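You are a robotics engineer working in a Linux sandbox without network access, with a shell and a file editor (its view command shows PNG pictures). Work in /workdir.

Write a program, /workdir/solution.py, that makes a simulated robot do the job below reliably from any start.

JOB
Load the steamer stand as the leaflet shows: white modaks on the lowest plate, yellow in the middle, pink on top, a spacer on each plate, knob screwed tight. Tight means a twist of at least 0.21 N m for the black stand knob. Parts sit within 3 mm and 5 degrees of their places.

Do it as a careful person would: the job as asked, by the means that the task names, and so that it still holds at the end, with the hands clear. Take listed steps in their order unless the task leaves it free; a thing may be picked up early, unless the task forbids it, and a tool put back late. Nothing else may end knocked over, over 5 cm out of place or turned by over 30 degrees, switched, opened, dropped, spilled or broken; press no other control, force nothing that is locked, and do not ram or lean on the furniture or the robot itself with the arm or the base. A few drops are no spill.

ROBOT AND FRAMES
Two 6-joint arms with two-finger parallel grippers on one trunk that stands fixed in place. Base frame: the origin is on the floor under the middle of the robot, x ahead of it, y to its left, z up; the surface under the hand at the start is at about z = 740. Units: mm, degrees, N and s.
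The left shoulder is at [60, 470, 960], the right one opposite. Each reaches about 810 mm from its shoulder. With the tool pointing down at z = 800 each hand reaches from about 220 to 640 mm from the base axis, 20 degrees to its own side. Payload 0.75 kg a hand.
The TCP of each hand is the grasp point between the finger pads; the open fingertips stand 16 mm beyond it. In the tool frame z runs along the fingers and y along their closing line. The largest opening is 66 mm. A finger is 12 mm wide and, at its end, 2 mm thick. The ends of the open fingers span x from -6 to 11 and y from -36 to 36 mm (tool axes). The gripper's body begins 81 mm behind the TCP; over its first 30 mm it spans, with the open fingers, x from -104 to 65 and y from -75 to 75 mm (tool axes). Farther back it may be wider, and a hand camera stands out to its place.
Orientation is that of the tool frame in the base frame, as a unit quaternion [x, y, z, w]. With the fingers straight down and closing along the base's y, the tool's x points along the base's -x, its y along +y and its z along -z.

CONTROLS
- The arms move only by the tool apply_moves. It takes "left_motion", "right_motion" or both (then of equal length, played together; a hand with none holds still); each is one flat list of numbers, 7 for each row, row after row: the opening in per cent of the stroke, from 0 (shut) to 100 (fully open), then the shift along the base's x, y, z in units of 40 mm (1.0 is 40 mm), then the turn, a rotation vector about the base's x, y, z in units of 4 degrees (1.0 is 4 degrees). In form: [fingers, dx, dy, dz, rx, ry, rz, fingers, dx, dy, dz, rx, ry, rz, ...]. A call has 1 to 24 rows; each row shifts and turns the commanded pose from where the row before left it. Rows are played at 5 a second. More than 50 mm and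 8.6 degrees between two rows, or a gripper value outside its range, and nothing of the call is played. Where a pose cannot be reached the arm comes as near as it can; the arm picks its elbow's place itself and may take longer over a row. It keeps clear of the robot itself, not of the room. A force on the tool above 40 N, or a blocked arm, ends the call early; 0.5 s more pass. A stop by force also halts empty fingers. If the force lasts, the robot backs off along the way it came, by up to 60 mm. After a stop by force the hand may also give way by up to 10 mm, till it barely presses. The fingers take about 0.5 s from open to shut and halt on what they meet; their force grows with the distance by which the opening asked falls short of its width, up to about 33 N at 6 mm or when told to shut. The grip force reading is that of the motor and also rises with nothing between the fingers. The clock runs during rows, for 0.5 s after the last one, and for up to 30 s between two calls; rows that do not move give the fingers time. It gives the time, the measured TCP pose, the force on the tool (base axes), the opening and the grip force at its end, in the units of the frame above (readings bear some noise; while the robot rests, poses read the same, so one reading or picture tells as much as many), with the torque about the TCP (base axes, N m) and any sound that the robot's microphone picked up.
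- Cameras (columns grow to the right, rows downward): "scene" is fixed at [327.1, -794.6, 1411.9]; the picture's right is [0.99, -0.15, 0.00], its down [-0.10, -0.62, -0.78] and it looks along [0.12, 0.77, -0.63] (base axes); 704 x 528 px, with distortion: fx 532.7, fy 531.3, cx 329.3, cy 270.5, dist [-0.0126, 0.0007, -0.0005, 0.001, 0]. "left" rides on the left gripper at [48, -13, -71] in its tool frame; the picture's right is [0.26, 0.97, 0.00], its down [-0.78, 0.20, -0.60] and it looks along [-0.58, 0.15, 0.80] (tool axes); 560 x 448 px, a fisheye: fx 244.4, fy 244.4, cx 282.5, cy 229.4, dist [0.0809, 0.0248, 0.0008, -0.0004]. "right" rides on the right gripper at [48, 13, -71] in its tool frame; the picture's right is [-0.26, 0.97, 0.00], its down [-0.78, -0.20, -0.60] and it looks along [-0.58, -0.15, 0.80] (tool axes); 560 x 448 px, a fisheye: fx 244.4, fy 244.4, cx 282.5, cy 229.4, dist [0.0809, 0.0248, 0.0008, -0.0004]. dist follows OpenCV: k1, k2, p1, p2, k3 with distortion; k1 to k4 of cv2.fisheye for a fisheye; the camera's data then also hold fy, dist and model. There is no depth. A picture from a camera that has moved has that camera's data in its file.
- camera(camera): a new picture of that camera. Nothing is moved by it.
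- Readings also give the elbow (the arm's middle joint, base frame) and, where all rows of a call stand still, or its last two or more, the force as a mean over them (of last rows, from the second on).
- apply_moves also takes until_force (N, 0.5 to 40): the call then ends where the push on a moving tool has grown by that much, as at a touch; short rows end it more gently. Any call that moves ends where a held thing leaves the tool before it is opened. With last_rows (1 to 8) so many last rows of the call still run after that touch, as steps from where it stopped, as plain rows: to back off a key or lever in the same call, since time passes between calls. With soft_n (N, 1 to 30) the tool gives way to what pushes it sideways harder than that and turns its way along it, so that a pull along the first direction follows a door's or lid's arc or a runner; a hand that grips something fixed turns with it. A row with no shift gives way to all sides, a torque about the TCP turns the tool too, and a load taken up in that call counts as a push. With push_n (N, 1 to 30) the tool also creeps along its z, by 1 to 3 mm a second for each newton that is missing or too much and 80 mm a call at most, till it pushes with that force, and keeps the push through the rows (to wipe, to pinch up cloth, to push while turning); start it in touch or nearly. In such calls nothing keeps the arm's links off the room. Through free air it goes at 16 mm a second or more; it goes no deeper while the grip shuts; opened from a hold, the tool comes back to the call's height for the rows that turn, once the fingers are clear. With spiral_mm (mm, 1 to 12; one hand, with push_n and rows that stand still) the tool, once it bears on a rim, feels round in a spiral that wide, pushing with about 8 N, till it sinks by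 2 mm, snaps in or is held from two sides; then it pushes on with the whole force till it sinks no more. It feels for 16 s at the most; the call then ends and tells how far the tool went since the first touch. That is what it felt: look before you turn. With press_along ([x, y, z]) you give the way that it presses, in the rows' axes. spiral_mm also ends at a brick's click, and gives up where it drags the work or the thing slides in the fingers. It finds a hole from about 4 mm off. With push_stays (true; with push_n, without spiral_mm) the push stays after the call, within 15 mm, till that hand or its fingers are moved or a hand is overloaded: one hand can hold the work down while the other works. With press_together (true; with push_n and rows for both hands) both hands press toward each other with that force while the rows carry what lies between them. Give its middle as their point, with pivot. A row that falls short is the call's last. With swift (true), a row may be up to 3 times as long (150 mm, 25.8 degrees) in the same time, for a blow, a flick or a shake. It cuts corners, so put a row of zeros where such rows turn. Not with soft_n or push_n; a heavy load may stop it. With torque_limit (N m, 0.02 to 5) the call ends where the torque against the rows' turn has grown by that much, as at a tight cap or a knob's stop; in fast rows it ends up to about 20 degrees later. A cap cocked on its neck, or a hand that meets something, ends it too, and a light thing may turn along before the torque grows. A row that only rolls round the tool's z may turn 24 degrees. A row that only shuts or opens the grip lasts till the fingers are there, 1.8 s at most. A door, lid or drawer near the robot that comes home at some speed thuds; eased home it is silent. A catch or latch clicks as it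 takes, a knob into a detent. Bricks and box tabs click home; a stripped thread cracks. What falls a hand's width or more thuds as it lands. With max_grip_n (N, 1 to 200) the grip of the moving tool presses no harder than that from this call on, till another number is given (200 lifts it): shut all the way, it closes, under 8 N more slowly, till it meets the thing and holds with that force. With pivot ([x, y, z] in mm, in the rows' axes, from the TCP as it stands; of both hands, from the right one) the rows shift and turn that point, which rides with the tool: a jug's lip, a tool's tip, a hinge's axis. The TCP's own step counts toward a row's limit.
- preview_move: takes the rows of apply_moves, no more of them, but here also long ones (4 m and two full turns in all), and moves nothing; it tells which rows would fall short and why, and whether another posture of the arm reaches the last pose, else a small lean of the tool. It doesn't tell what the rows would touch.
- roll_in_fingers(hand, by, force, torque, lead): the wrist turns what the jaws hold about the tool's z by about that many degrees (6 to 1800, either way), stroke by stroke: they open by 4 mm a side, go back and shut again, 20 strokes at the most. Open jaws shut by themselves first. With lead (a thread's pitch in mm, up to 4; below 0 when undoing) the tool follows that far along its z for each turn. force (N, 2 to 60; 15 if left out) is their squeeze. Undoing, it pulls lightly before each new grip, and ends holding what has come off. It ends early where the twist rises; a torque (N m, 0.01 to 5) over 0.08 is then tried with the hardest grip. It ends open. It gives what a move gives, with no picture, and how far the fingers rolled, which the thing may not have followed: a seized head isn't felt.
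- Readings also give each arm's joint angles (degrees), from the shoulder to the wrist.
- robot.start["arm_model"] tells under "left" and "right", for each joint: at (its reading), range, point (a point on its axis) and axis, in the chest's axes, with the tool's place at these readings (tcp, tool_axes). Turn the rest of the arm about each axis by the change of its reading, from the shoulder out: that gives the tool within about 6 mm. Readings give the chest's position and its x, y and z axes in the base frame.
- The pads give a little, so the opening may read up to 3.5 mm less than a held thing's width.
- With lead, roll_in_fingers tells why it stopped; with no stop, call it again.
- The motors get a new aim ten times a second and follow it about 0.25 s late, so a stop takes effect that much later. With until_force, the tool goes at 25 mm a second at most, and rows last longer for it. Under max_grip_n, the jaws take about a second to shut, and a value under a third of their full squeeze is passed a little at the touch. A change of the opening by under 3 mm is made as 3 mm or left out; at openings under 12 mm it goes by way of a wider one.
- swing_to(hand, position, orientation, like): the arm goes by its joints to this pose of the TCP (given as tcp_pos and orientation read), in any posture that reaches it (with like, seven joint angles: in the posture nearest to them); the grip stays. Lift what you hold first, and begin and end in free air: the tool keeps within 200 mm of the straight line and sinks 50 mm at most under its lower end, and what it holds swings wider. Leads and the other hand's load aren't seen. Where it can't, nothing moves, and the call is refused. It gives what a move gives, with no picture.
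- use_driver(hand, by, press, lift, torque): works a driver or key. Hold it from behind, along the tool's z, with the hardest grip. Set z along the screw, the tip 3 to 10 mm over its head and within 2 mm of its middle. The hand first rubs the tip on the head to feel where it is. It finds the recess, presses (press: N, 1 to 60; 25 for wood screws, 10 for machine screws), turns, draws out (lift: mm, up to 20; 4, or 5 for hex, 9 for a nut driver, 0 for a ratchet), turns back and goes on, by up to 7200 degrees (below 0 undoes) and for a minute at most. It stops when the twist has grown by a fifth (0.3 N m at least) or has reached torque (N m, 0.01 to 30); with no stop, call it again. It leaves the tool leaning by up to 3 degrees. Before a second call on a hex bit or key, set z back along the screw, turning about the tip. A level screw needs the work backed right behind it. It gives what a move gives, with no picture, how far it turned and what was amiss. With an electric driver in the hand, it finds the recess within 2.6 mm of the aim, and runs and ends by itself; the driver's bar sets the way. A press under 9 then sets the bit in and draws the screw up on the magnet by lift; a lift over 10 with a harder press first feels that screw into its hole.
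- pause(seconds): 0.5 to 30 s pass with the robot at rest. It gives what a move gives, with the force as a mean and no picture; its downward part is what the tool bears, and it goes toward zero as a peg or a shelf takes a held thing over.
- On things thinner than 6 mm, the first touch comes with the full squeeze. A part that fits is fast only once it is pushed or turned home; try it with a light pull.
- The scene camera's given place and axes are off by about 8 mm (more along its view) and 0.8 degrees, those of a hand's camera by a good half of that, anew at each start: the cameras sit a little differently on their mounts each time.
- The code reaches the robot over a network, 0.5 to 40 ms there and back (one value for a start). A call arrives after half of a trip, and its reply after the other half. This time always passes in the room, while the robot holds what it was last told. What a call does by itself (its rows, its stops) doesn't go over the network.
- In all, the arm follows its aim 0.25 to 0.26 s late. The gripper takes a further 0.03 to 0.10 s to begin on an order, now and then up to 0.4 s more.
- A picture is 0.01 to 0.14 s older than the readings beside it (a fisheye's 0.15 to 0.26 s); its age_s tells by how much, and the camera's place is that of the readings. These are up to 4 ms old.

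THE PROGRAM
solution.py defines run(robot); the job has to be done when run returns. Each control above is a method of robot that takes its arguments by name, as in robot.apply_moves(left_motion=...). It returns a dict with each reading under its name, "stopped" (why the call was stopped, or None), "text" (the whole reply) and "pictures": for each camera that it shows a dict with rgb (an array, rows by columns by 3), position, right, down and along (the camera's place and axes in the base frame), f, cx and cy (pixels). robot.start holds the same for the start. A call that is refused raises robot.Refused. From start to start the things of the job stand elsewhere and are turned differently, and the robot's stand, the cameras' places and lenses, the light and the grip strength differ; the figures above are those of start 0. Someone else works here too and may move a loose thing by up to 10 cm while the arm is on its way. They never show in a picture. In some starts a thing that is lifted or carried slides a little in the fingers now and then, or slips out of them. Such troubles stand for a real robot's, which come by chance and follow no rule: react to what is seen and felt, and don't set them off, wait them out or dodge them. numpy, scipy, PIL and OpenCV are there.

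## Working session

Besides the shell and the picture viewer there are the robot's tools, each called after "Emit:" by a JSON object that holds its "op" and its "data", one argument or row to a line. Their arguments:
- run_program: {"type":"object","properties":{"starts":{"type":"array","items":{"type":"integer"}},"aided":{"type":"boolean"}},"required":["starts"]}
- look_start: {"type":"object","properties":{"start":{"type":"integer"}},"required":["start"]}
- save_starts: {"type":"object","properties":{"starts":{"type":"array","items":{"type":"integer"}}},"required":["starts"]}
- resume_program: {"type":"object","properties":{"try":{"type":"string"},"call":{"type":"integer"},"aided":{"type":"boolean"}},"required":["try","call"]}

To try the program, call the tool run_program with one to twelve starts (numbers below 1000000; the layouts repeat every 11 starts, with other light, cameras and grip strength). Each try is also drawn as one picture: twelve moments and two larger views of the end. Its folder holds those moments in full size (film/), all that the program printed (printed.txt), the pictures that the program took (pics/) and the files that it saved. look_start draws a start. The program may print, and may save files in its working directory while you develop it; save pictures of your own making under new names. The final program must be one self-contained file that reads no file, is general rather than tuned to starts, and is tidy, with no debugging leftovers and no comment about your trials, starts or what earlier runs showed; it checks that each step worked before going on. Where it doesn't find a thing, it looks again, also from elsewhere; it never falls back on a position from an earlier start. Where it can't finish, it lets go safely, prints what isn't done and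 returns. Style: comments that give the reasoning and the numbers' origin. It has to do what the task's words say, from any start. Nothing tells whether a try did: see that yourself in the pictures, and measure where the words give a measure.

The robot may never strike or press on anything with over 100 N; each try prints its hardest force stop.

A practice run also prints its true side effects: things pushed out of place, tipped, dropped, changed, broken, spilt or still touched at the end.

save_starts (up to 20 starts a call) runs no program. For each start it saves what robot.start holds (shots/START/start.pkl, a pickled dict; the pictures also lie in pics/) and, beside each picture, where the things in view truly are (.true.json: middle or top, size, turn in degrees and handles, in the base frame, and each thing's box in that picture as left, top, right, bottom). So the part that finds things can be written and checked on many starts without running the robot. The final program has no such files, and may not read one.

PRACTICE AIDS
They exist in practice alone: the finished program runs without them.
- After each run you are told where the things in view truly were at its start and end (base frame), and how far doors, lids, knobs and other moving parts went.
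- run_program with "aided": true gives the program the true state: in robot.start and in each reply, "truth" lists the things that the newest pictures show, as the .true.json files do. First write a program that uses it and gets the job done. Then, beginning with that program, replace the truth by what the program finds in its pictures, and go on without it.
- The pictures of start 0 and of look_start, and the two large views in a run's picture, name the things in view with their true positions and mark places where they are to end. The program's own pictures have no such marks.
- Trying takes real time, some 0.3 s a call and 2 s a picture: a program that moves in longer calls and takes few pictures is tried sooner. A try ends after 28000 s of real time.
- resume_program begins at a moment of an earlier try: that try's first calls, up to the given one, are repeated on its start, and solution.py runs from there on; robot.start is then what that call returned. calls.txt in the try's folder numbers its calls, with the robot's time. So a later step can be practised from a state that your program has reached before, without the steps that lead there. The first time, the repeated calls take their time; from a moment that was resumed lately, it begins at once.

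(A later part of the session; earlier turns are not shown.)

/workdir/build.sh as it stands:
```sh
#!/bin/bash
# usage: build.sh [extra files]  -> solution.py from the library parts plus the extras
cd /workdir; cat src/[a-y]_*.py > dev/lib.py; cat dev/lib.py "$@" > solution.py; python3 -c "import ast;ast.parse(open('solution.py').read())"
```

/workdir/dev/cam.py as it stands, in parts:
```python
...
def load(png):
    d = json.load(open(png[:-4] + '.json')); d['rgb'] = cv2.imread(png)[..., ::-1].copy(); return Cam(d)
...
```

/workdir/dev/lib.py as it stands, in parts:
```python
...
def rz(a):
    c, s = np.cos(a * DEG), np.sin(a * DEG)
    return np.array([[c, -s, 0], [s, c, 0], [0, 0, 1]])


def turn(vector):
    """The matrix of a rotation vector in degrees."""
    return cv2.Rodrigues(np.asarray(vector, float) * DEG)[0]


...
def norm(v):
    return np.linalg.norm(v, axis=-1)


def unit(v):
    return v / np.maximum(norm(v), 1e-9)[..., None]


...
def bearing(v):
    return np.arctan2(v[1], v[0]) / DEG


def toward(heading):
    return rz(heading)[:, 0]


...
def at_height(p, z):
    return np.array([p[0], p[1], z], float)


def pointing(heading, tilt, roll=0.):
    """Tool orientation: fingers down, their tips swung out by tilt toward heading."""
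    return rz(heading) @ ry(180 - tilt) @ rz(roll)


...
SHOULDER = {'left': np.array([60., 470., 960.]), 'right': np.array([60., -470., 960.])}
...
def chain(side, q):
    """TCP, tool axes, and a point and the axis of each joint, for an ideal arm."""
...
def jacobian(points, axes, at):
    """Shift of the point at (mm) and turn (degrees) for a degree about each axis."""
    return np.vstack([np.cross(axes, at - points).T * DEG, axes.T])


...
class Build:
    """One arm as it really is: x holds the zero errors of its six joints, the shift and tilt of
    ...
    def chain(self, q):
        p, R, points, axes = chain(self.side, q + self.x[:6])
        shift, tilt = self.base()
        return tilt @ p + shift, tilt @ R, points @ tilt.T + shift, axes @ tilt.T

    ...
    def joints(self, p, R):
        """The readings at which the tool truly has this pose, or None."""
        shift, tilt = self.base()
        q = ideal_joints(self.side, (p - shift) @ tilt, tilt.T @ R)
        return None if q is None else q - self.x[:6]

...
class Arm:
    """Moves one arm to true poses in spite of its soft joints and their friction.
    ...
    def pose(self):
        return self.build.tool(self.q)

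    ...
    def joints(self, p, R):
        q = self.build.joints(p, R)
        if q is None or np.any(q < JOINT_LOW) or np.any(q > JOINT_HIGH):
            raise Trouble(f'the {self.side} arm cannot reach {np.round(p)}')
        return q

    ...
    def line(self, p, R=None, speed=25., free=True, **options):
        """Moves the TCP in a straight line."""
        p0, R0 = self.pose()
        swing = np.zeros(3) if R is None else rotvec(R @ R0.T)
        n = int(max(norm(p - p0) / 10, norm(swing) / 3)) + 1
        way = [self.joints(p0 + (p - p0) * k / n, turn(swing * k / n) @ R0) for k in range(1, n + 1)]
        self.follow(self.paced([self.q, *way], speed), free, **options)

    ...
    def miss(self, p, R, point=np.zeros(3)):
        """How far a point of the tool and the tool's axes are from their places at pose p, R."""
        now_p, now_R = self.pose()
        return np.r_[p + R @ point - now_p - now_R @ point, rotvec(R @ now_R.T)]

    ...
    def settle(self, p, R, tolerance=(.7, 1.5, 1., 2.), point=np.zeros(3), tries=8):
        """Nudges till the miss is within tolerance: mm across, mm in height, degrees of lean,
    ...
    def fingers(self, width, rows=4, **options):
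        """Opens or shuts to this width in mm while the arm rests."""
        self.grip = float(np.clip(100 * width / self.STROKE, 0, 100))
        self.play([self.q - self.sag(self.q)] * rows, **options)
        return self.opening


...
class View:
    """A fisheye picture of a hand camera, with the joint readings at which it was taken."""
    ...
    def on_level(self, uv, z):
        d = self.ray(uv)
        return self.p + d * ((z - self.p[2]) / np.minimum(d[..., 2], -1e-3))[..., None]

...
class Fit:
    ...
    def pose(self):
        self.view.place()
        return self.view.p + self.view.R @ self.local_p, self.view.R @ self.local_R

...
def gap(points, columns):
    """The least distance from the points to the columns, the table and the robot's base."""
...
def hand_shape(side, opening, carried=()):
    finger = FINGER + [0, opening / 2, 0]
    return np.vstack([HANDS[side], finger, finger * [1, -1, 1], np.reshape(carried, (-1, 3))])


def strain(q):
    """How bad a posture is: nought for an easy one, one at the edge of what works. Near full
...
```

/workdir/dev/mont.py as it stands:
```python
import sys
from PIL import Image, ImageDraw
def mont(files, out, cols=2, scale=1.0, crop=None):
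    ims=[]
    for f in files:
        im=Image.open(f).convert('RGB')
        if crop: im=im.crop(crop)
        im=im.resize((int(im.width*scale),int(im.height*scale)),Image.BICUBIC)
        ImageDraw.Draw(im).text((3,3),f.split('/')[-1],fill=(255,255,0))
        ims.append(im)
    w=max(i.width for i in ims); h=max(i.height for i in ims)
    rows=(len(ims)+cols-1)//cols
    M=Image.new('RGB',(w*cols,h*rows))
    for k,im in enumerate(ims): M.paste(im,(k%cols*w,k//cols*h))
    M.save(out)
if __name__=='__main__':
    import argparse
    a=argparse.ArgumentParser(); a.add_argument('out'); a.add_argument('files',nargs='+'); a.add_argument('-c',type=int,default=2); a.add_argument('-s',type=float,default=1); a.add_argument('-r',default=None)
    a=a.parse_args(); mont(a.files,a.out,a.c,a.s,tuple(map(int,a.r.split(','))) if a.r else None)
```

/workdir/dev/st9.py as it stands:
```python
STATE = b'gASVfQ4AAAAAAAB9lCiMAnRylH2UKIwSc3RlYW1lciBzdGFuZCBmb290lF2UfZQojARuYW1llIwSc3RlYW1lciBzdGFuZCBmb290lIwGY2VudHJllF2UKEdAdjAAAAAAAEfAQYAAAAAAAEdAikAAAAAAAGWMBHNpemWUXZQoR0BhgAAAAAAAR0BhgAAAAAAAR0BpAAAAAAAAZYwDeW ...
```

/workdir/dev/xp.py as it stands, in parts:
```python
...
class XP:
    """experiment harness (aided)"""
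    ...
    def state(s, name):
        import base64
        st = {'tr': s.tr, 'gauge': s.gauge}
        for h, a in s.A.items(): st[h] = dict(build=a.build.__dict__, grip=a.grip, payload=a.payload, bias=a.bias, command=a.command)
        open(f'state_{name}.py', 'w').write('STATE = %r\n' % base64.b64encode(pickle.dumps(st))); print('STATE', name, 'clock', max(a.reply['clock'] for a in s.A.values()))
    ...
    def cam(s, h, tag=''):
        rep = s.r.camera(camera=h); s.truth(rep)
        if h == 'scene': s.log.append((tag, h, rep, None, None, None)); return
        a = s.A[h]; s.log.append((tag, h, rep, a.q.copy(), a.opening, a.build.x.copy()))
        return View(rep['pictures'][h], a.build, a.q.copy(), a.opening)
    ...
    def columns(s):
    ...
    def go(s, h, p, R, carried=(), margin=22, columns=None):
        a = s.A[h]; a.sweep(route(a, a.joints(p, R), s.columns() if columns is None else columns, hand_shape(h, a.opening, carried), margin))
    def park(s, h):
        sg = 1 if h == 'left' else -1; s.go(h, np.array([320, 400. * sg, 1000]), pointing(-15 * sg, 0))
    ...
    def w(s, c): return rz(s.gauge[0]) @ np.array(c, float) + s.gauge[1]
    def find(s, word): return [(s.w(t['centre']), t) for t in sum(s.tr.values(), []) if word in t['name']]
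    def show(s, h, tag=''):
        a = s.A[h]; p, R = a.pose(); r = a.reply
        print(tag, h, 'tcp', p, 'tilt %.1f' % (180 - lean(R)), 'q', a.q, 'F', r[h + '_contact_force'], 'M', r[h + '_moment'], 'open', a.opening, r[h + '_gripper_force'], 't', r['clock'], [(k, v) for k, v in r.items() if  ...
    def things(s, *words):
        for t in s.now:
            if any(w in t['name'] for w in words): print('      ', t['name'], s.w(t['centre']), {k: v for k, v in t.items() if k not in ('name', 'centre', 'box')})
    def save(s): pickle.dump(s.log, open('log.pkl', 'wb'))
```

View /workdir/v/m.png

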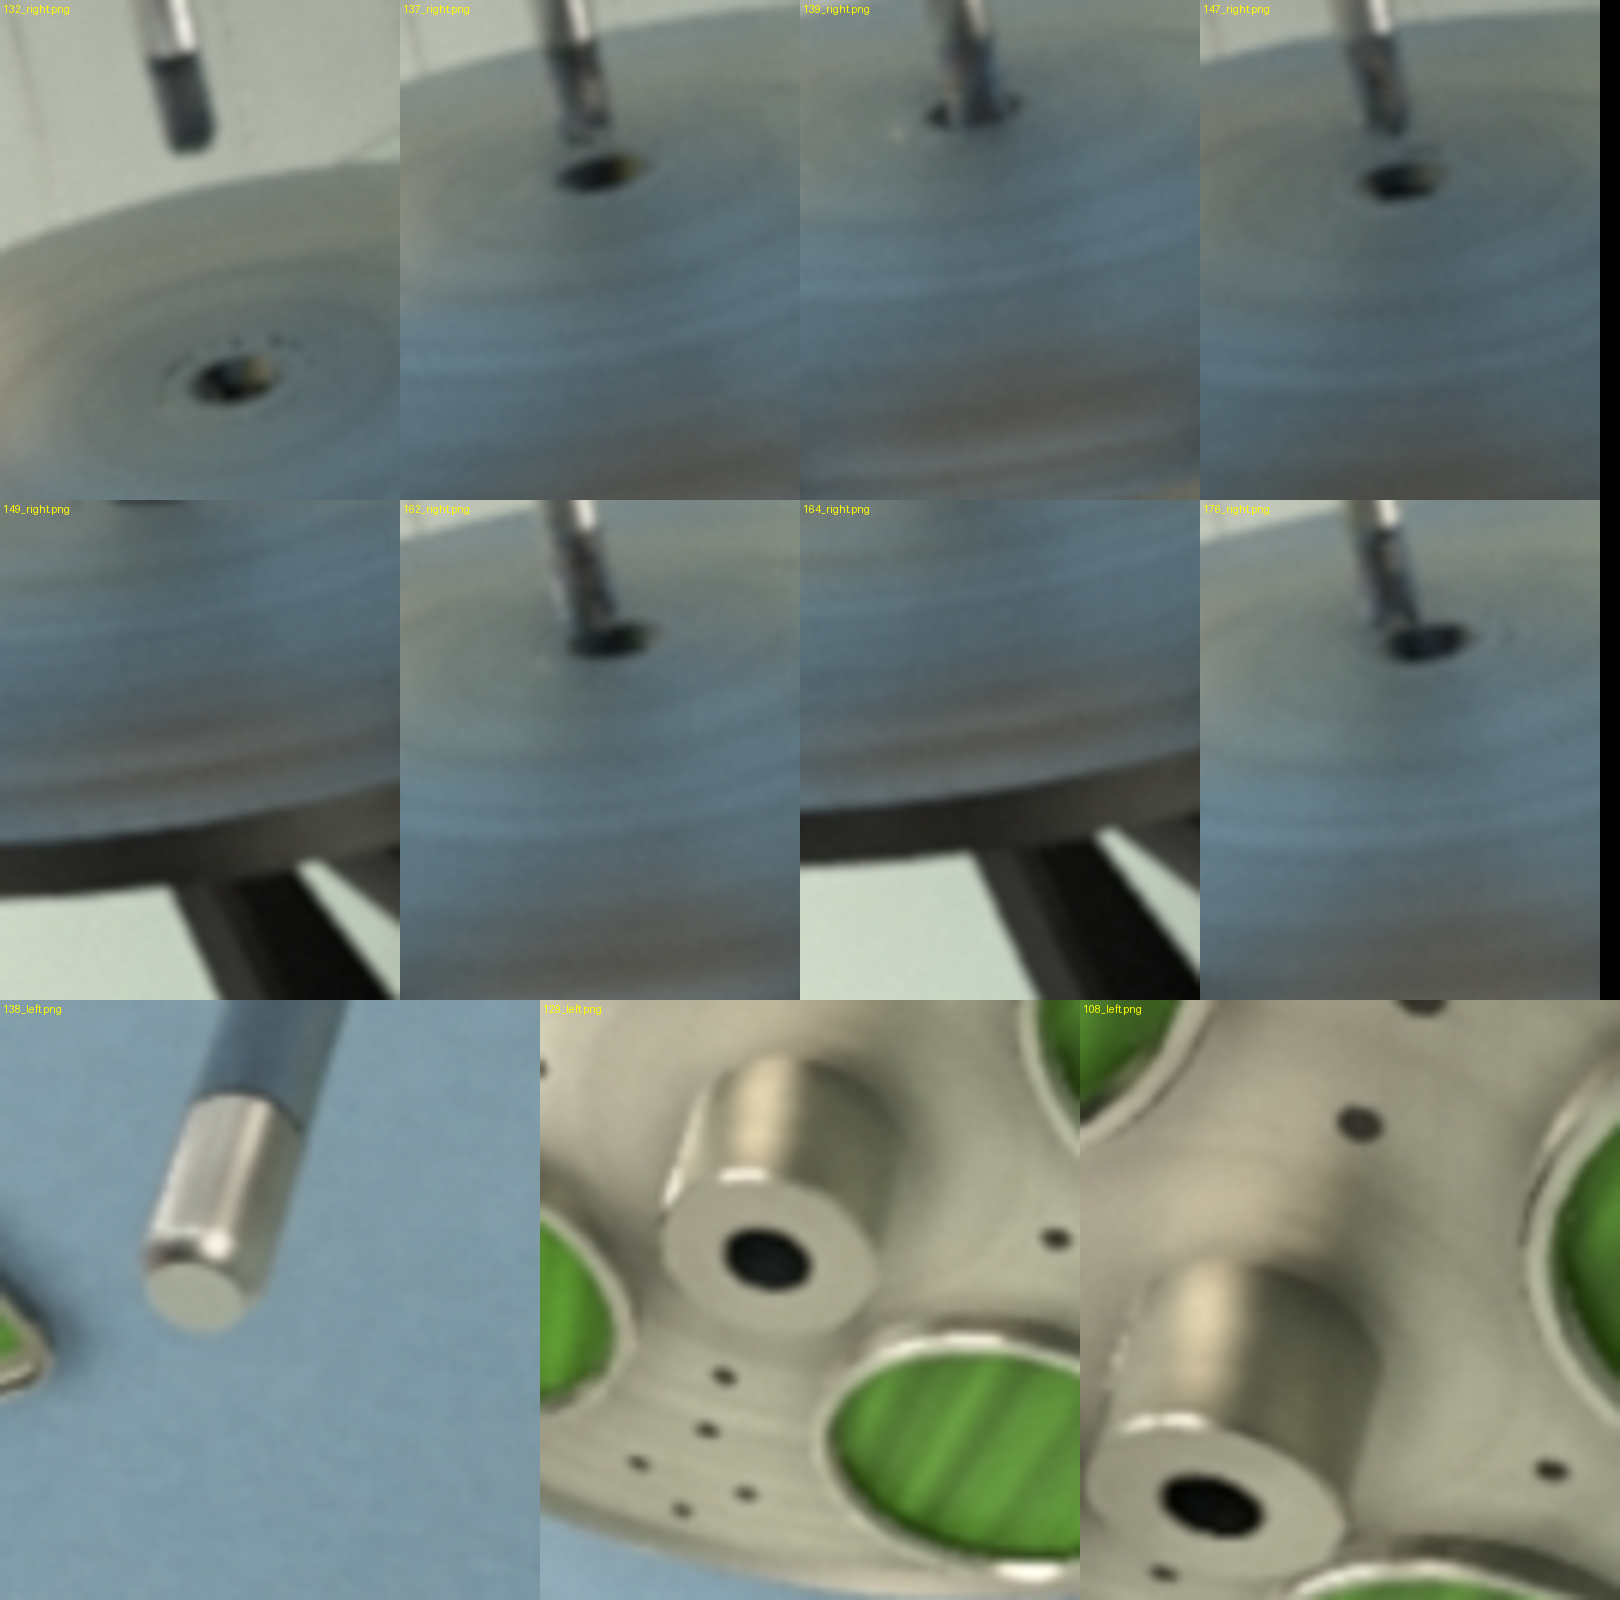

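```bash
cd /workdir && cat > dev/t15.py <<'E'
import json, glob, numpy as np, cv2
np.set_printoptions(precision=2, suppress=True, linewidth=200)
tiles=[]
for s in range(11):
    row=[]
    for h in ('left','right'):
        im=cv2.imread(f'/workdir/shots/{s}/pics/000_{h}.png')[...,::-1]
        row.append(cv2.resize(im,(280,224),interpolation=cv2.INTER_AREA))
        t=json.load(open(f'/workdir/shots/{s}/pics/000_{h}.true.json')); t=t if isinstance(t,list) else t.get('things',t)
        D={}
        for x in t:
            l,tp,r,b=x['box']; cx,cy=(l+r)/2,(tp+b)/2; w,hh=(r-l)/4,(b-tp)/4
            D.setdefault(x['name'],[]).append(np.median(im[int(cy-hh):int(cy+hh)+1,int(cx-w):int(cx+w)+1].reshape(-1,3),0))
        f=im.reshape(-1,3).astype(float); blue=f[(f[:,2]>f[:,0]*1.15)&(f[:,2]>80)]; green=f[(f[:,1]>f[:,2]*1.6)&(f[:,1]>f[:,0]*1.25)&(f[:,1]>60)]
        print(s,h,'table',np.median(blue,0) if len(blue) else None,'green',np.median(green,0) if len(green) else None,{k.split()[0]:np.median(v,0).astype(int).tolist() for k,v in D.items() if 'steamer' not in k})
    tiles.append(np.hstack(row))
tiles.append(tiles[0]*0)
cv2.imwrite('/workdir/v/m.png',np.vstack([np.hstack(tiles[i:i+3]) for i in range(0,12,3)])[...,::-1])
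E
python3 dev/t15.py
```

```text
numpy/_core/fromnumeric.py:3860: RuntimeWarning: Mean of empty slice.
  return _methods._mean(a, axis=axis, dtype=dtype,
numpy/_core/_methods.py:136: RuntimeWarning: invalid value encountered in divide
  ret = um.true_divide(
Traceback (most recent call last):
  File "/workdir/dev/t15.py", line 12, in <module>
    l,tp,r,b=x['box']; cx,cy=(l+r)/2,(tp+b)/2; w,hh=(r-l)/4,(b-tp)/4
             ~^^^^^^^
KeyError: 'box'
```

View /workdir/v/m.png

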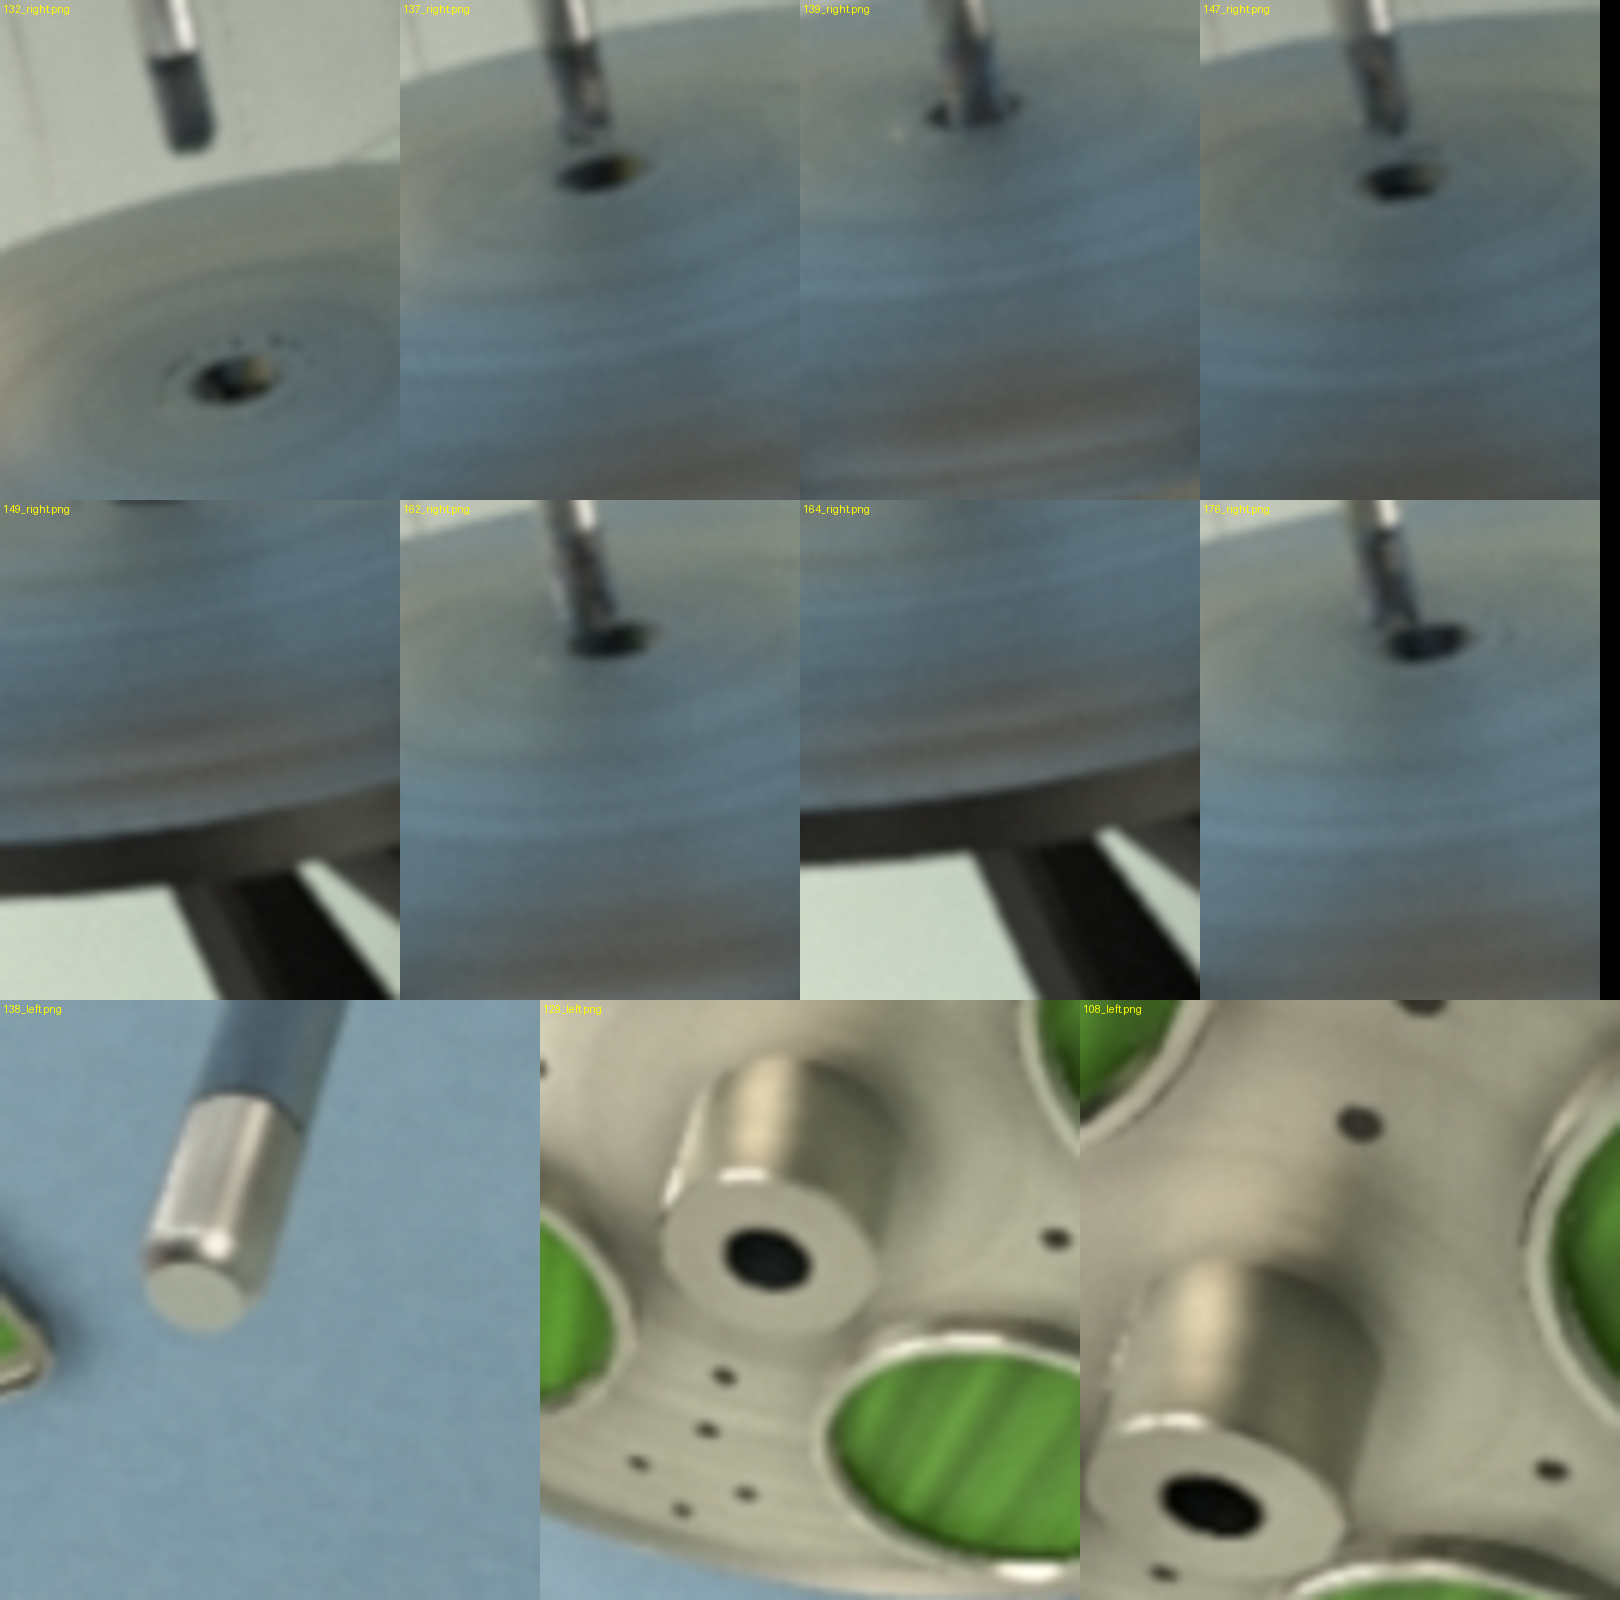

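```bash
cd /workdir && sed -i "s/            l,tp,r,b=x\['box'\];/            if 'box' not in x: continue\n            l,tp,r,b=x['box'];/" dev/t15.py && python3 -W ignore dev/t15.py && head -c 600 shots/0/pics/000_right.true.json
```

```text
0 left table [114. 140. 150.] green [ 75. 116.  43.] {'brass': [78, 67, 32], 'white': [-9223372036854775808, -9223372036854775808, -9223372036854775808], 'yellow': [170, 142, 41], 'pink': [176, 94, 104]}
0 right table [138. 168. 187.] green [ 85. 133.  50.] {'brass': [-9223372036854775808, -9223372036854775808, -9223372036854775808], 'white': [236, 225, 194], 'yellow': [232, 186, 46], 'pink': [209, 113, 132]}
1 left table [ 94. 112. 128.] green [60. 90. 36.] {'brass': [63, 55, 25], 'white': [96, 100, 97], 'yellow': [-9223372036854775808, -9223372036854775808, -9223372036854775808], 'pink': [107, 56, 66]}
1 right table [ 92. 113. 130.] green [50. 80. 30.] {'white': [138, 132, 114], 'yellow': [134, 105, 23], 'pink': [108, 54, 65]}
2 left table [109. 130. 149.] green [ 69. 104.  43.] {'brass': [73, 66, 30], 'white': [111, 104, 90]}
2 right table [108. 127. 143.] green [62. 92. 35.] {'white': [168, 155, 136], 'yellow': [158, 120, 27], 'pink': [133, 66, 79]}
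3 left table [121. 142. 153.] green [ 76. 111.  43.] {'brass': [84, 68, 31], 'white': [-9223372036854775808, -9223372036854775808, -9223372036854775808], 'yellow': [115, 98, 22], 'pink': [121, 65, 66]}
3 right table [117. 139. 152.] green [65. 99. 36.] {'white': [183, 171, 144], 'yellow': [170, 131, 29], 'pink': [154, 79, 90]}
4 left table [109. 125. 135.] green [ 70. 101.  36.] {'brass': [74, 61, 25], 'white': [-9223372036854775808, -9223372036854775808, -9223372036854775808], 'yellow': [159, 115, 27], 'pink': [101, 69, 54]}
4 right table [124. 147. 164.] green [ 76. 114.  44.] {'brass': [72, 65, 29], 'white': [203, 191, 166], 'yellow': [191, 148, 37], 'pink': [173, 89, 107]}
5 left table [109. 130. 148.] green [ 69. 103.  42.] {'white': [185, 171, 147], 'brass': [65, 60, 28]}
5 right table [108. 127. 143.] green [61. 92. 34.] {'white': [177, 162, 139], 'yellow': [170, 130, 31], 'pink': [161, 82, 96]}
6 left table [72. 88. 99.] green [46. 73. 25.] {'brass': [37, 34, 16], 'white': [105, 100, 88], 'yellow': [82, 65, 19], 'pink': [87, 44, 53]}
6 right table [ 90. 111. 128.] green [53. 81. 35.] {'white': [130, 124, 109], 'yellow': [119, 93, 33]}
7 left table [ 99. 120. 138.] green [64. 98. 36.] {'brass': [64, 58, 29], 'white': [145, 138, 117], 'yellow': [109, 98, 51], 'pink': [107, 57, 67]}
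7 right table [106. 127. 146.] green [62. 95. 37.] {'white': [157, 150, 131], 'brass': [58, 54, 27], 'yellow': [147, 115, 26], 'pink': [137, 71, 85]}
8 left table [ 91. 113. 136.] green [59. 94. 37.] {'brass': [54, 49, 24], 'white': [-9223372036854775808, -9223372036854775808, -9223372036854775808], 'yellow': [87, 109, 133], 'pink': [93, 50, 62]}
8 right table [102. 129. 153.] green [55. 90. 36.] {'brass': [-9223372036854775808, -9223372036854775808, -9223372036854775808], 'white': [152, 152, 139], 'yellow': [140, 115, 29], 'pink': [126, 68, 87]}
9 left table [134. 159. 164.] green [ 83. 125.  45.] {'brass': [88, 81, 34], 'white': [175, 164, 130], 'yellow': [176, 136, 30]}
9 right table [ 90. 106. 113.] green [49. 76. 25.] {'white': [130, 122, 100], 'yellow': [125, 96, 15], 'pink': [104, 53, 59]}
10 left table [122. 145. 160.] green [ 77. 114.  46.] {'white': [161, 152, 130], 'brass': [102, 80, 37]}
10 right table [116. 140. 156.] green [ 70. 108.  41.] {'brass': [-9223372036854775808, -9223372036854775808, -9223372036854775808], 'white': [185, 176, 154], 'yellow': [176, 140, 35], 'pink': [179, 96, 113]}
{"time_s": 0.0, "things": [{"name": "steamer stand foot", "centre": [551.0, -63.0, 840.0], "size": [140.0, 140.0, 200.0], "yaw": -96.0, "tilt": 0, "foot_top_z": [740.0, 940.0], "box": [361, 158, 424, 223]}, {"name": "steamer plate", "centre": [435.0, 147.0, 750.0], "size": [162.0, 162.0, 20.0], "yaw": -78.0, "tilt": 0, "foot_top_z": [740.0, 760.0], "box": [446, 61, 536, 169]}, {"name": "brass spacer", "centre": [369.0, 281.0, 756.0], "size": [22.0, 21.0, 32.0], "yaw": -13.0, "tilt": 0, "foot_top_z": [740.0, 772.0], "box": [538, 68, 567, 94]}, {"name": "white modak", "centre": [387.0, -437.0, 7
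```

```bash
cd /workdir && python3 dev/mont.py v/m.png runs/006_start0/pics/{045,047}_right.png runs/009_start0/pics/{044,047}_right.png runs/009_start0/pics/{037,040}_left.png -c 3 -s 1
```

```text
(no output)
```

View /workdir/v/m.png

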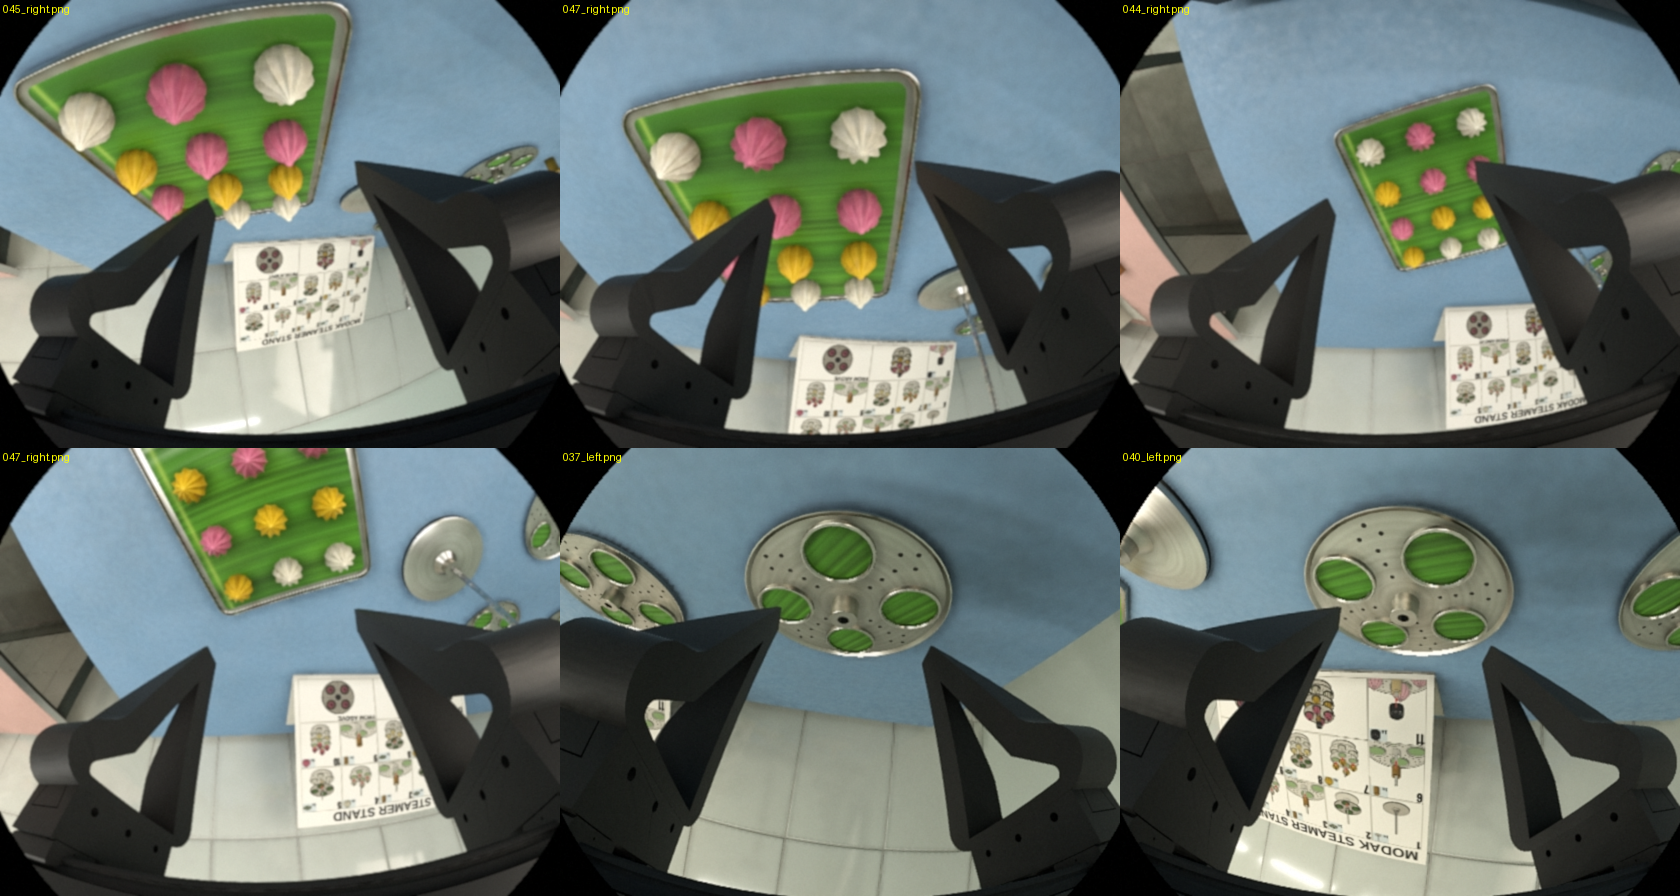

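```bash
cd /workdir && cat > dev/t16.py <<'E'
import pickle, sys, base64
sys.path.insert(0,'/workdir/dev')
from lib import *
from st9 import STATE
st=pickle.loads(base64.b64decode(STATE)); b=Build.__new__(Build); b.__dict__.update(st['left']['build'])
log=[e for e in pickle.load(open('/workdir/runs/009_start0/log.pkl','rb')) if e[1]=='left']
for i,uv in ((0,(245,252)),(2,(426,38))):
    e=log[i]; v=View(e[2]['pictures']['left'],b,e[3],e[4]); print(v.on_level(np.array(uv),751))
E
python3 dev/t16.py; cat > dev/e8.py <<'E'
FOLLOW = []
_follow = Arm.follow
def follow(s, path, free=True, **k):
    q0, b0 = s.q.copy(), s.bias.copy(); _follow(s, path, free, **k); FOLLOW.append((s.side, q0, np.array(path), s.q.copy(), b0, s.payload, free))
Arm.follow = follow
def best(x, h, pts, tilts, carried=(), opening=50, rolls=(0,), heads=None, columns=None, back=0):
    a = x.A[h]; C = x.columns() if columns is None else columns; out = []
    for hd in (np.arange(-180, 180, 10) if heads is None else heads):
        for tl in tilts:
            for ro in rolls:
                R = pointing(hd, tl, ro); s = max(strain(a.build.joints(p - back * toward(hd), R)) for p in pts)
                if s < 1: out.append((s + max(0, 14 - min(gap(hand_shape(h, opening, carried) @ R.T + p - back * toward(hd), C) for p in pts)) / 3, hd, tl, ro))
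    print('best', sorted(out)[:3]); return min(out)[1:]
def others(x, c): return [k for k in x.columns() if norm(np.array(k[:2]) - c[:2]) > 8]
def thread(x, L, st, R, hold, seat, word):
    L.line(at_height(st, 965) - R @ hold, R, speed=20); x.cam('left', word + '_over')
    R0 = turn(-.4 * rz(90) @ unit(at_height(st - SHOULDER['left'], 0))) @ R
    tip = at_height(st, 943.5); L.line(tip - R0 @ hold, R0, speed=8); n = len(FOLLOW); ok = L.settle(tip - R0 @ hold, R0, (.4, 1.5, .7, 3), hold, 14); print(word, 'settled', ok, len(FOLLOW) - n, L.miss(tip - R0 @ hold, R0, hold))
    x.cam('left', word + '_aligned'); x.things(word)
    for k in range(2):
        p, Rn, pts, axes = L.build.chain(L.q); J = jacobian(pts, axes, p + Rn @ hold); dq = np.eye(6)[1] * -9 / J[2, 1]
        L.follow([L.q + dq * j / 6 for j in range(1, 7)], False); p, Rn = L.pose(); print('   sunk to', p + Rn @ hold - at_height(st, 940)); x.show('left')
    x.cam('left', word + '_on'); x.things(word)
    for z in (880, 820, seat + 10, seat - 8):
        L.line(at_height(st, z) - R @ hold, R, speed=10, free=False); print('   lower', z, -L.miss(at_height(st, z) - R @ hold, R, hold)); x.show('left')
    x.cam('left', word + '_seated'); x.things(word, 'foot')
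    L.fingers(38); L.payload = 0; x.cam('left', word + '_free'); x.things(word, 'foot')
    L.line(L.pose()[0] - 50 * R[:, 2] + [0, 0, 20], R); x.cam('left', word + '_off'); x.things(word, 'foot')
    L.line(at_height(L.pose()[0], 990))
def run(robot):
    x = XP(robot, STATE)
    try:
        L, A = x.A['left'], x.A['right']; st = x.find('foot')[0][0]; knob = np.array([KX, KY, 751.])
        x.tr['knob'] = [dict(name='knob', centre=list(rz(-x.gauge[0]) @ (knob - x.gauge[1])))]
        # side views
        m = min((p for p, t in x.find('modak')), key=lambda p: p[0])
        for d, z, tl, hd in ((20, 790, 45, 0), (25, 768, 55, 0), (45, 768, 55, 60)):
            R = pointing(hd, tl); p = at_height(m, z) - d * toward(hd)
            if strain(A.build.joints(p, R)) > 1: print('skip', A.build.joints(p, R)); continue
            x.go('right', p, R); x.cam('right', 'modak_side')
        x.park('right')
        hd, tl, ro = best(x, 'left', [at_height(knob, 766)], (52,), back=35, opening=66); R = pointing(hd, tl)
        for z in (790, 766): x.go('left', at_height(knob, z) - 35 * toward(hd), R); x.cam('left', 'knob_side')
        # rod tip
        b2 = bearing(st - SHOULDER['left']); h2 = b2 + 35; R2 = pointing(h2, 52)
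        for side, z, back in ((-35, 975, 10), (35, 975, 10), (0, 960, 10), (-25, 940, 45), (25, 940, 45)):
            x.go('left', at_height(st, z) + side * toward(h2 + 90) - back * toward(h2), R2); x.cam('left', 'tip')
        # plate
        c, t = min(x.find('plate'), key=lambda pt: norm(pt[0] - st)); yaw = t['yaw'] + x.gauge[0]
        hd, tl, ro = best(x, 'left', [at_height(c, 763), at_height(c, 850)], (52,), heads=yaw + np.arange(-90, 91, 30), columns=[], opening=38); R = pointing(hd, 52); p = at_height(c, 763) - 2 * toward(hd)
        L.fingers(38); x.go('left', p + [0, 0, 60], R); x.cam('left', 'plate_above'); L.line(p + [0, 0, 6], speed=15); L.settle(p, R, (1, 1, 1, 2)); x.cam('left', 'plate_at')
        L.fingers(0, 6); x.show('left', 'shut'); hold = L.pose()[1].T @ (at_height(c, 740) - L.pose()[0]); x.cam('left', 'plate_shut'); x.things('plate'); L.payload = .1
        x.tr['steamer plate'] = [t for t in x.tr['steamer plate'] if norm(x.w(t['centre'])[:2] - c[:2]) > 30]
        L.line(at_height(p, 1000), R); thread(x, L, st, R2, hold, 764, 'plate'); x.state('plate')
        # spacer
        c = min((p for p, t in x.find('spacer')), key=lambda p: -p[0]); print('spacer', c)
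        hd, tl, ro = best(x, 'left', [at_height(c, 764), at_height(c, 850)], (52,), columns=others(x, c), opening=38); R = pointing(hd, 52); p = at_height(c, 764) - 2 * toward(hd)
        x.go('left', p + [0, 0, 50], R); x.cam('left', 'spacer_above'); L.line(p + [0, 0, 6], speed=15); L.settle(p, R, (1, 1, 1, 2)); x.cam('left', 'spacer_at')
        L.fingers(0, 6); x.show('left', 'shut'); hold = L.pose()[1].T @ (at_height(c, 740) - L.pose()[0]); x.cam('left', 'spacer_shut'); x.things('spacer'); L.payload = .05
        L.line(at_height(p, 1000), R); thread(x, L, st, R2, hold, 784, 'spacer')
        x.tr['brass spacer'] = []; x.tr['steamer plate'] = [t for t in x.tr['steamer plate'] if t['centre'][2] < 790 and (norm(x.w(t['centre'])[:2] - st[:2]) < 10 or t['centre'][0] > 600)]
        x.park('left'); x.state('spacer')
    finally: x.save(); pickle.dump(FOLLOW, open('follow.pkl', 'wb'))
E
```

```text
[520.64035882 336.07565797 751.        ]
[525.51560231 335.37822969 751.        ]
```

```bash
cd /workdir && sed -i 's/KX, KY/524, 335.5/' dev/e8.py && ./build.sh dev/xp.py dev/st9.py dev/e8.py
```

```text
(no output)
```

Emit:
{"op": "resume_program", "data": {
  "try": "009_start0",
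  "call": 80,
  "aided": true
}}

```text
start 0: the program crashed; ended at 261 s after 49 calls; force stops 0; side effects: none; picture: runs/012_start0/film.png
truly, at the start (base frame, mm): steamer stand foot middle [551.0, -63.0, 840.0], turned -96.0 degrees; steamer plate middle [435.0, 147.0, 750.0], turned -78.0 degrees; brass spacer middle [369.0, 281.0, 756.0], turned -13.0 degrees; white modak middle [387.0, -437.0, 764.0], turned 1.0 degrees; white modak middle [345.0, -300.0, 764.0], turned -73.0 degrees; white modak middle [551.0, -236.0, 764.0], turned -100.0 degrees; white modak middle [573.0, -305.0, 764.0], turned -63.0 degrees; steamer plate middle [692.0, 129.0, 750.0], turned -85.0 degrees; brass spacer middle [506.0, 394.0, 756.0], turned 106.0 degrees; yellow modak middle [594.0, -374.0, 764.0], turned -26.0 degrees; yellow modak middle [504.0, -326.0, 764.0], turned -174.0 degrees; yellow modak middle [456.0, -416.0, 764.0], turned 112.0 degrees; yellow modak middle [483.0, -257.0, 764.0], turned 149.0 degrees; steamer plate middle [681.0, 376.0, 750.0], turned 145.0 degrees; brass spacer middle [302.0, 220.0, 756.0], turned 136.0 degrees; pink modak middle [414.0, -278.0, 764.0], turned 38.0 degrees
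truly, at the end (base frame, mm): steamer stand foot middle [355.0, -35.0, 840.0], turned -103.0 degrees; steamer plate middle [356.0, -35.0, 780.0], turned 35.0 degrees; brass spacer middle [369.0, 281.0, 756.0], turned -13.0 degrees; white modak middle [387.0, -437.0, 764.0], turned 1.0 degrees; white modak middle [345.0, -300.0, 764.0], turned -73.0 degrees; white modak middle [551.0, -236.0, 764.0], turned -100.0 degrees; white modak middle [573.0, -305.0, 764.0], turned -63.0 degrees; steamer plate middle [692.0, 129.0, 750.0], turned -85.0 degrees; brass spacer middle [506.0, 394.0, 756.0], turned 106.0 degrees; yellow modak middle [594.0, -374.0, 764.0], turned -26.0 degrees; yellow modak middle [504.0, -326.0, 764.0], turned -174.0 degrees; yellow modak middle [456.0, -416.0, 764.0], turned 112.0 degrees; yellow modak middle [483.0, -257.0, 764.0], turned 149.0 degrees; steamer plate middle [681.0, 376.0, 750.0], turned 145.0 degrees; pink modak middle [414.0, -278.0, 764.0], turned 38.0 degrees; pink modak middle [435.0, -347.0, 764.0], turned 75.0 degrees
0, 790.0]}
       steamer plate [688.04 139.82 750.  ] {'size': [162.0, 162.0, 20.0], 'yaw': -85.0, 'tilt': 0, 'foot_top_z': [740.0, 760.0]}
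       steamer plate [673.02 386.61 750.  ] {'size': [162.0, 162.0, 20.0], 'yaw': 145.0, 'tilt': 0, 'foot_top_z': [740.0, 760.0]}
       steamer stand foot [353.75 -29.64 840.  ] {'size': [140.0, 140.0, 200.0], 'yaw': -103.0, 'tilt': 0, 'foot_top_z': [740.0, 940.0]}
       steamer plate [354.75 -29.62 780.  ] {'size': [162.0, 162.0, 20.0], 'yaw': 35.0, 'tilt': 0, 'foot_top_z': [770.0, 790.0]}
       steamer plate [688.04 139.82 750.  ] {'size': [162.0, 162.0, 20.0], 'yaw': -85.0, 'tilt': 0, 'foot_top_z': [740.0, 760.0]}
       steamer plate [673.02 386.61 750.  ] {'size': [162.0, 162.0, 20.0], 'yaw': 145.0, 'tilt': 0, 'foot_top_z': [740.0, 760.0]}
       steamer stand foot [353.75 -29.64 840.  ] {'size': [140.0, 140.0, 200.0], 'yaw': -103.0, 'tilt': 0, 'foot_top_z': [740.0, 940.0]}
       steamer plate [354.75 -29.62 780.  ] {'size': [162.0, 162.0, 20.0], 'yaw': 35.0, 'tilt': 0, 'foot_top_z': [770.0, 790.0]}
       steamer plate [688.04 139.82 750.  ] {'size': [162.0, 162.0, 20.0], 'yaw': -85.0, 'tilt': 0, 'foot_top_z': [740.0, 760.0]}
       steamer plate [673.02 386.61 750.  ] {'size': [162.0, 162.0, 20.0], 'yaw': 145.0, 'tilt': 0, 'foot_top_z': [740.0, 760.0]}
STATE plate clock 260.7
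spacer [497.75 401.76 756.  ]
best [(np.float64(2.314226795890363), np.int64(-120), 52, 0), (np.float64(2.314226795890363), np.int64(-110), 52, 0), (np.float64(2.314226795890363), np.int64(-100), 52, 0)]
Traceback (most recent call last):
  File "solution.py", line 953, in run
    x.go('left', p + [0, 0, 50], R); x.cam('left', 'spacer_above'); L.line(p + [0, 0, 6], speed=15); L.settle(p, R, (1, 1, 1, 2)); x.cam('left', 'spacer_at')
    ~~~~^^^^^^^^^^^^^^^^^^^^^^^^^^^
  File "solution.py", line 861, in go
    a = s.A[h]; a.sweep(route(a, a.joints(p, R), s.columns() if columns is None else columns, hand_shape(h, a.opening, carried), margin))
                        ~~~~~^^^^^^^^^^^^^^^^^^^^^^^^^^^^^^^^^^^^^^^^^^^^^^^^^^^^^^^^^^^^^^^^^^^^^^^^^^^^^^^^^^^^^^^^^^^^^^^^^^^^^^^^^^^
  File "solution.py", line 794, in route
    raise Trouble(f'the {arm.side} arm finds no free way')
<run_path>.Trouble: the left arm finds no free way
```

```bash
cd /workdir && grep -v "plate \[6[78]" runs/012_start0/printed.txt | sed "s/'size': \[[^]]*\], //; s/np.float64//g; s/np.int64//g" | cut -c1-200; ls runs/012_start0/pics | grep png | tr '\n' ' '
```

```text
skip [  52.96   19.18  148.2  -115.1    42.06  164.19]
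skip [  59.2    32.29  148.75 -121.65   58.98 -178.39]
skip [ -2.38  32.32 151.88 120.37  60.33 175.23]
best [((1.6475601292236963), (-70), 52, 0), ((1.6475601292236963), (-60), 52, 0), ((1.6475601292236963), (40), 52, 0)]
best [((2.6475601292236965), (-137.06785493470858), 52, 0), ((2.6475601292236965), (-107.06785493470859), 52, 0), ((2.6475601292236965), (-77.06785493470859), 52, 0)]
shut left tcp [432.33 154.58 763.82] tilt 51.9 q [-24.54  58.04  68.79 -45.97  79.39 130.75] F [3.0, -1.0, -0.2] M [-0.08, 0.17, -0.03] open 21.2 32.9 t 217.4 []
       steamer plate [429.76 154.62 750.  ] {'yaw': -78.0, 'tilt': 0, 'foot_top_z': [740.0, 760.0]}
plate settled True 2 [ 0.    0.38  0.12 -0.   -0.29 -0.34]
       steamer plate [352.73 -28.65 953.  ] {'yaw': 34.0, 'tilt': 0, 'foot_top_z': [942.0, 963.0]}
   sunk to [-0.04 -0.38 -3.21]
 left tcp [352.34 -28.99 960.62] tilt 51.7 q [-72.66  25.56  87.69  58.9   39.   -85.  ] F [-1.1, 4.4, -2.1] M [-0.02, -0.04, -0.08] open 21.2 33.3 t 239.1 []
   sunk to [  0.42   0.29 -11.25]
 left tcp [352.9  -28.66 952.59] tilt 51.1 q [-72.62  26.41  87.63  58.89  39.1  -85.  ] F [-0.7, 2.3, -2.6] M [-0.06, -0.05, 0.07] open 21.2 33.2 t 241.6 []
       steamer plate [353.73 -28.64 938.  ] {'yaw': 34.0, 'tilt': 1, 'foot_top_z': [926.0, 950.0]}
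   lower 880 [ 0.09 -0.45  0.99  0.01 -0.02 -0.09]
 left tcp [352.38 -28.92 904.81] tilt 52.0 q [-72.61  30.34  91.67  68.58  34.52 -97.32] F [1.4, 0.3, -3.2] M [-0.07, -0.07, 0.04] open 21.2 33.2 t 244.7 []
   lower 820 [ 0.06 -1.19  2.84 -0.53 -0.18 -0.04]
 left tcp [352.28 -29.44 846.64] tilt 52.4 q [ -72.66   36.88   93.31   79.69   32.06 -111.3 ] F [1.6, -2.7, -2.2] M [-0.07, 0.03, -0.09] open 21.2 32.9 t 248.0 []
   lower 774 [ 0.3  -1.01  3.58 -0.51 -0.17 -0.12]
 left tcp [352.53 -29.26 801.38] tilt 52.4 q [ -72.62   42.69   92.99   87.43   31.26 -120.68] F [1.0, -0.7, -2.9] M [-0.23, 0.02, -0.12] open 21.2 33.4 t 251.2 []
   lower 756 [ 1.29 -2.36 14.37 -1.03 -1.34  0.13]
 left tcp [353.03 -30.4  794.13] tilt 53.6 q [ -72.91   44.16   92.74   90.66   32.26 -124.33] F [-7.1, 11.7, 10.8] M [0.12, -0.11, 0.08] open 21.2 32.8 t 253.7 []
       steamer stand foot [353.75 -29.64 840.  ] {'yaw': -103.0, 'tilt': 0, 'foot_top_z': [740.0, 940.0]}
       steamer plate [354.75 -29.62 780.  ] {'yaw': 35.0, 'tilt': 0, 'foot_top_z': [770.0, 790.0]}
       steamer stand foot [353.75 -29.64 840.  ] {'yaw': -103.0, 'tilt': 0, 'foot_top_z': [740.0, 940.0]}
       steamer plate [354.75 -29.62 780.  ] {'yaw': 35.0, 'tilt': 0, 'foot_top_z': [770.0, 790.0]}
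       steamer stand foot [353.75 -29.64 840.  ] {'yaw': -103.0, 'tilt': 0, 'foot_top_z': [740.0, 940.0]}
       steamer plate [354.75 -29.62 780.  ] {'yaw': 35.0, 'tilt': 0, 'foot_top_z': [770.0, 790.0]}
STATE plate clock 260.7
spacer [497.75 401.76 756.  ]
best [((2.314226795890363), (-120), 52, 0), ((2.314226795890363), (-110), 52, 0), ((2.314226795890363), (-100), 52, 0)]
Traceback (most recent call last):
  File "solution.py", line 953, in run
    x.go('left', p + [0, 0, 50], R); x.cam('left', 'spacer_above'); L.line(p + [0, 0, 6], speed=15); L.settle(p, R, (1, 1, 1, 2)); x.cam('left', 'spacer_at')
    ~~~~^^^^^^^^^^^^^^^^^^^^^^^^^^^
  File "solution.py", line 861, in go
    a = s.A[h]; a.sweep(route(a, a.joints(p, R), s.columns() if columns is None else columns, hand_shape(h, a.opening, carried), margin))
                        ~~~~~^^^^^^^^^^^^^^^^^^^^^^^^^^^^^^^^^^^^^^^^^^^^^^^^^^^^^^^^^^^^^^^^^^^^^^^^^^^^^^^^^^^^^^^^^^^^^^^^^^^^^^^^^^^
  File "solution.py", line 794, in route
    raise Trouble(f'the {arm.side} arm finds no free way')
<run_path>.Trouble: the left arm finds no free way
104_scene.png 111_left.png 113_left.png 117_left.png 119_left.png 121_left.png 123_left.png 126_left.png 130_left.png 134_left.png 136_left.png 141_left.png 145_left.png 149_left.png 155_left.png 157_left.png 159_left.png 
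```

```bash
cd /workdir && python3 dev/mont.py v/m.png runs/012_start0/pics/{111,113,117,119,121,123,130,155,159}_left.png -c 3 -s 1
```

```text
(no output)
```

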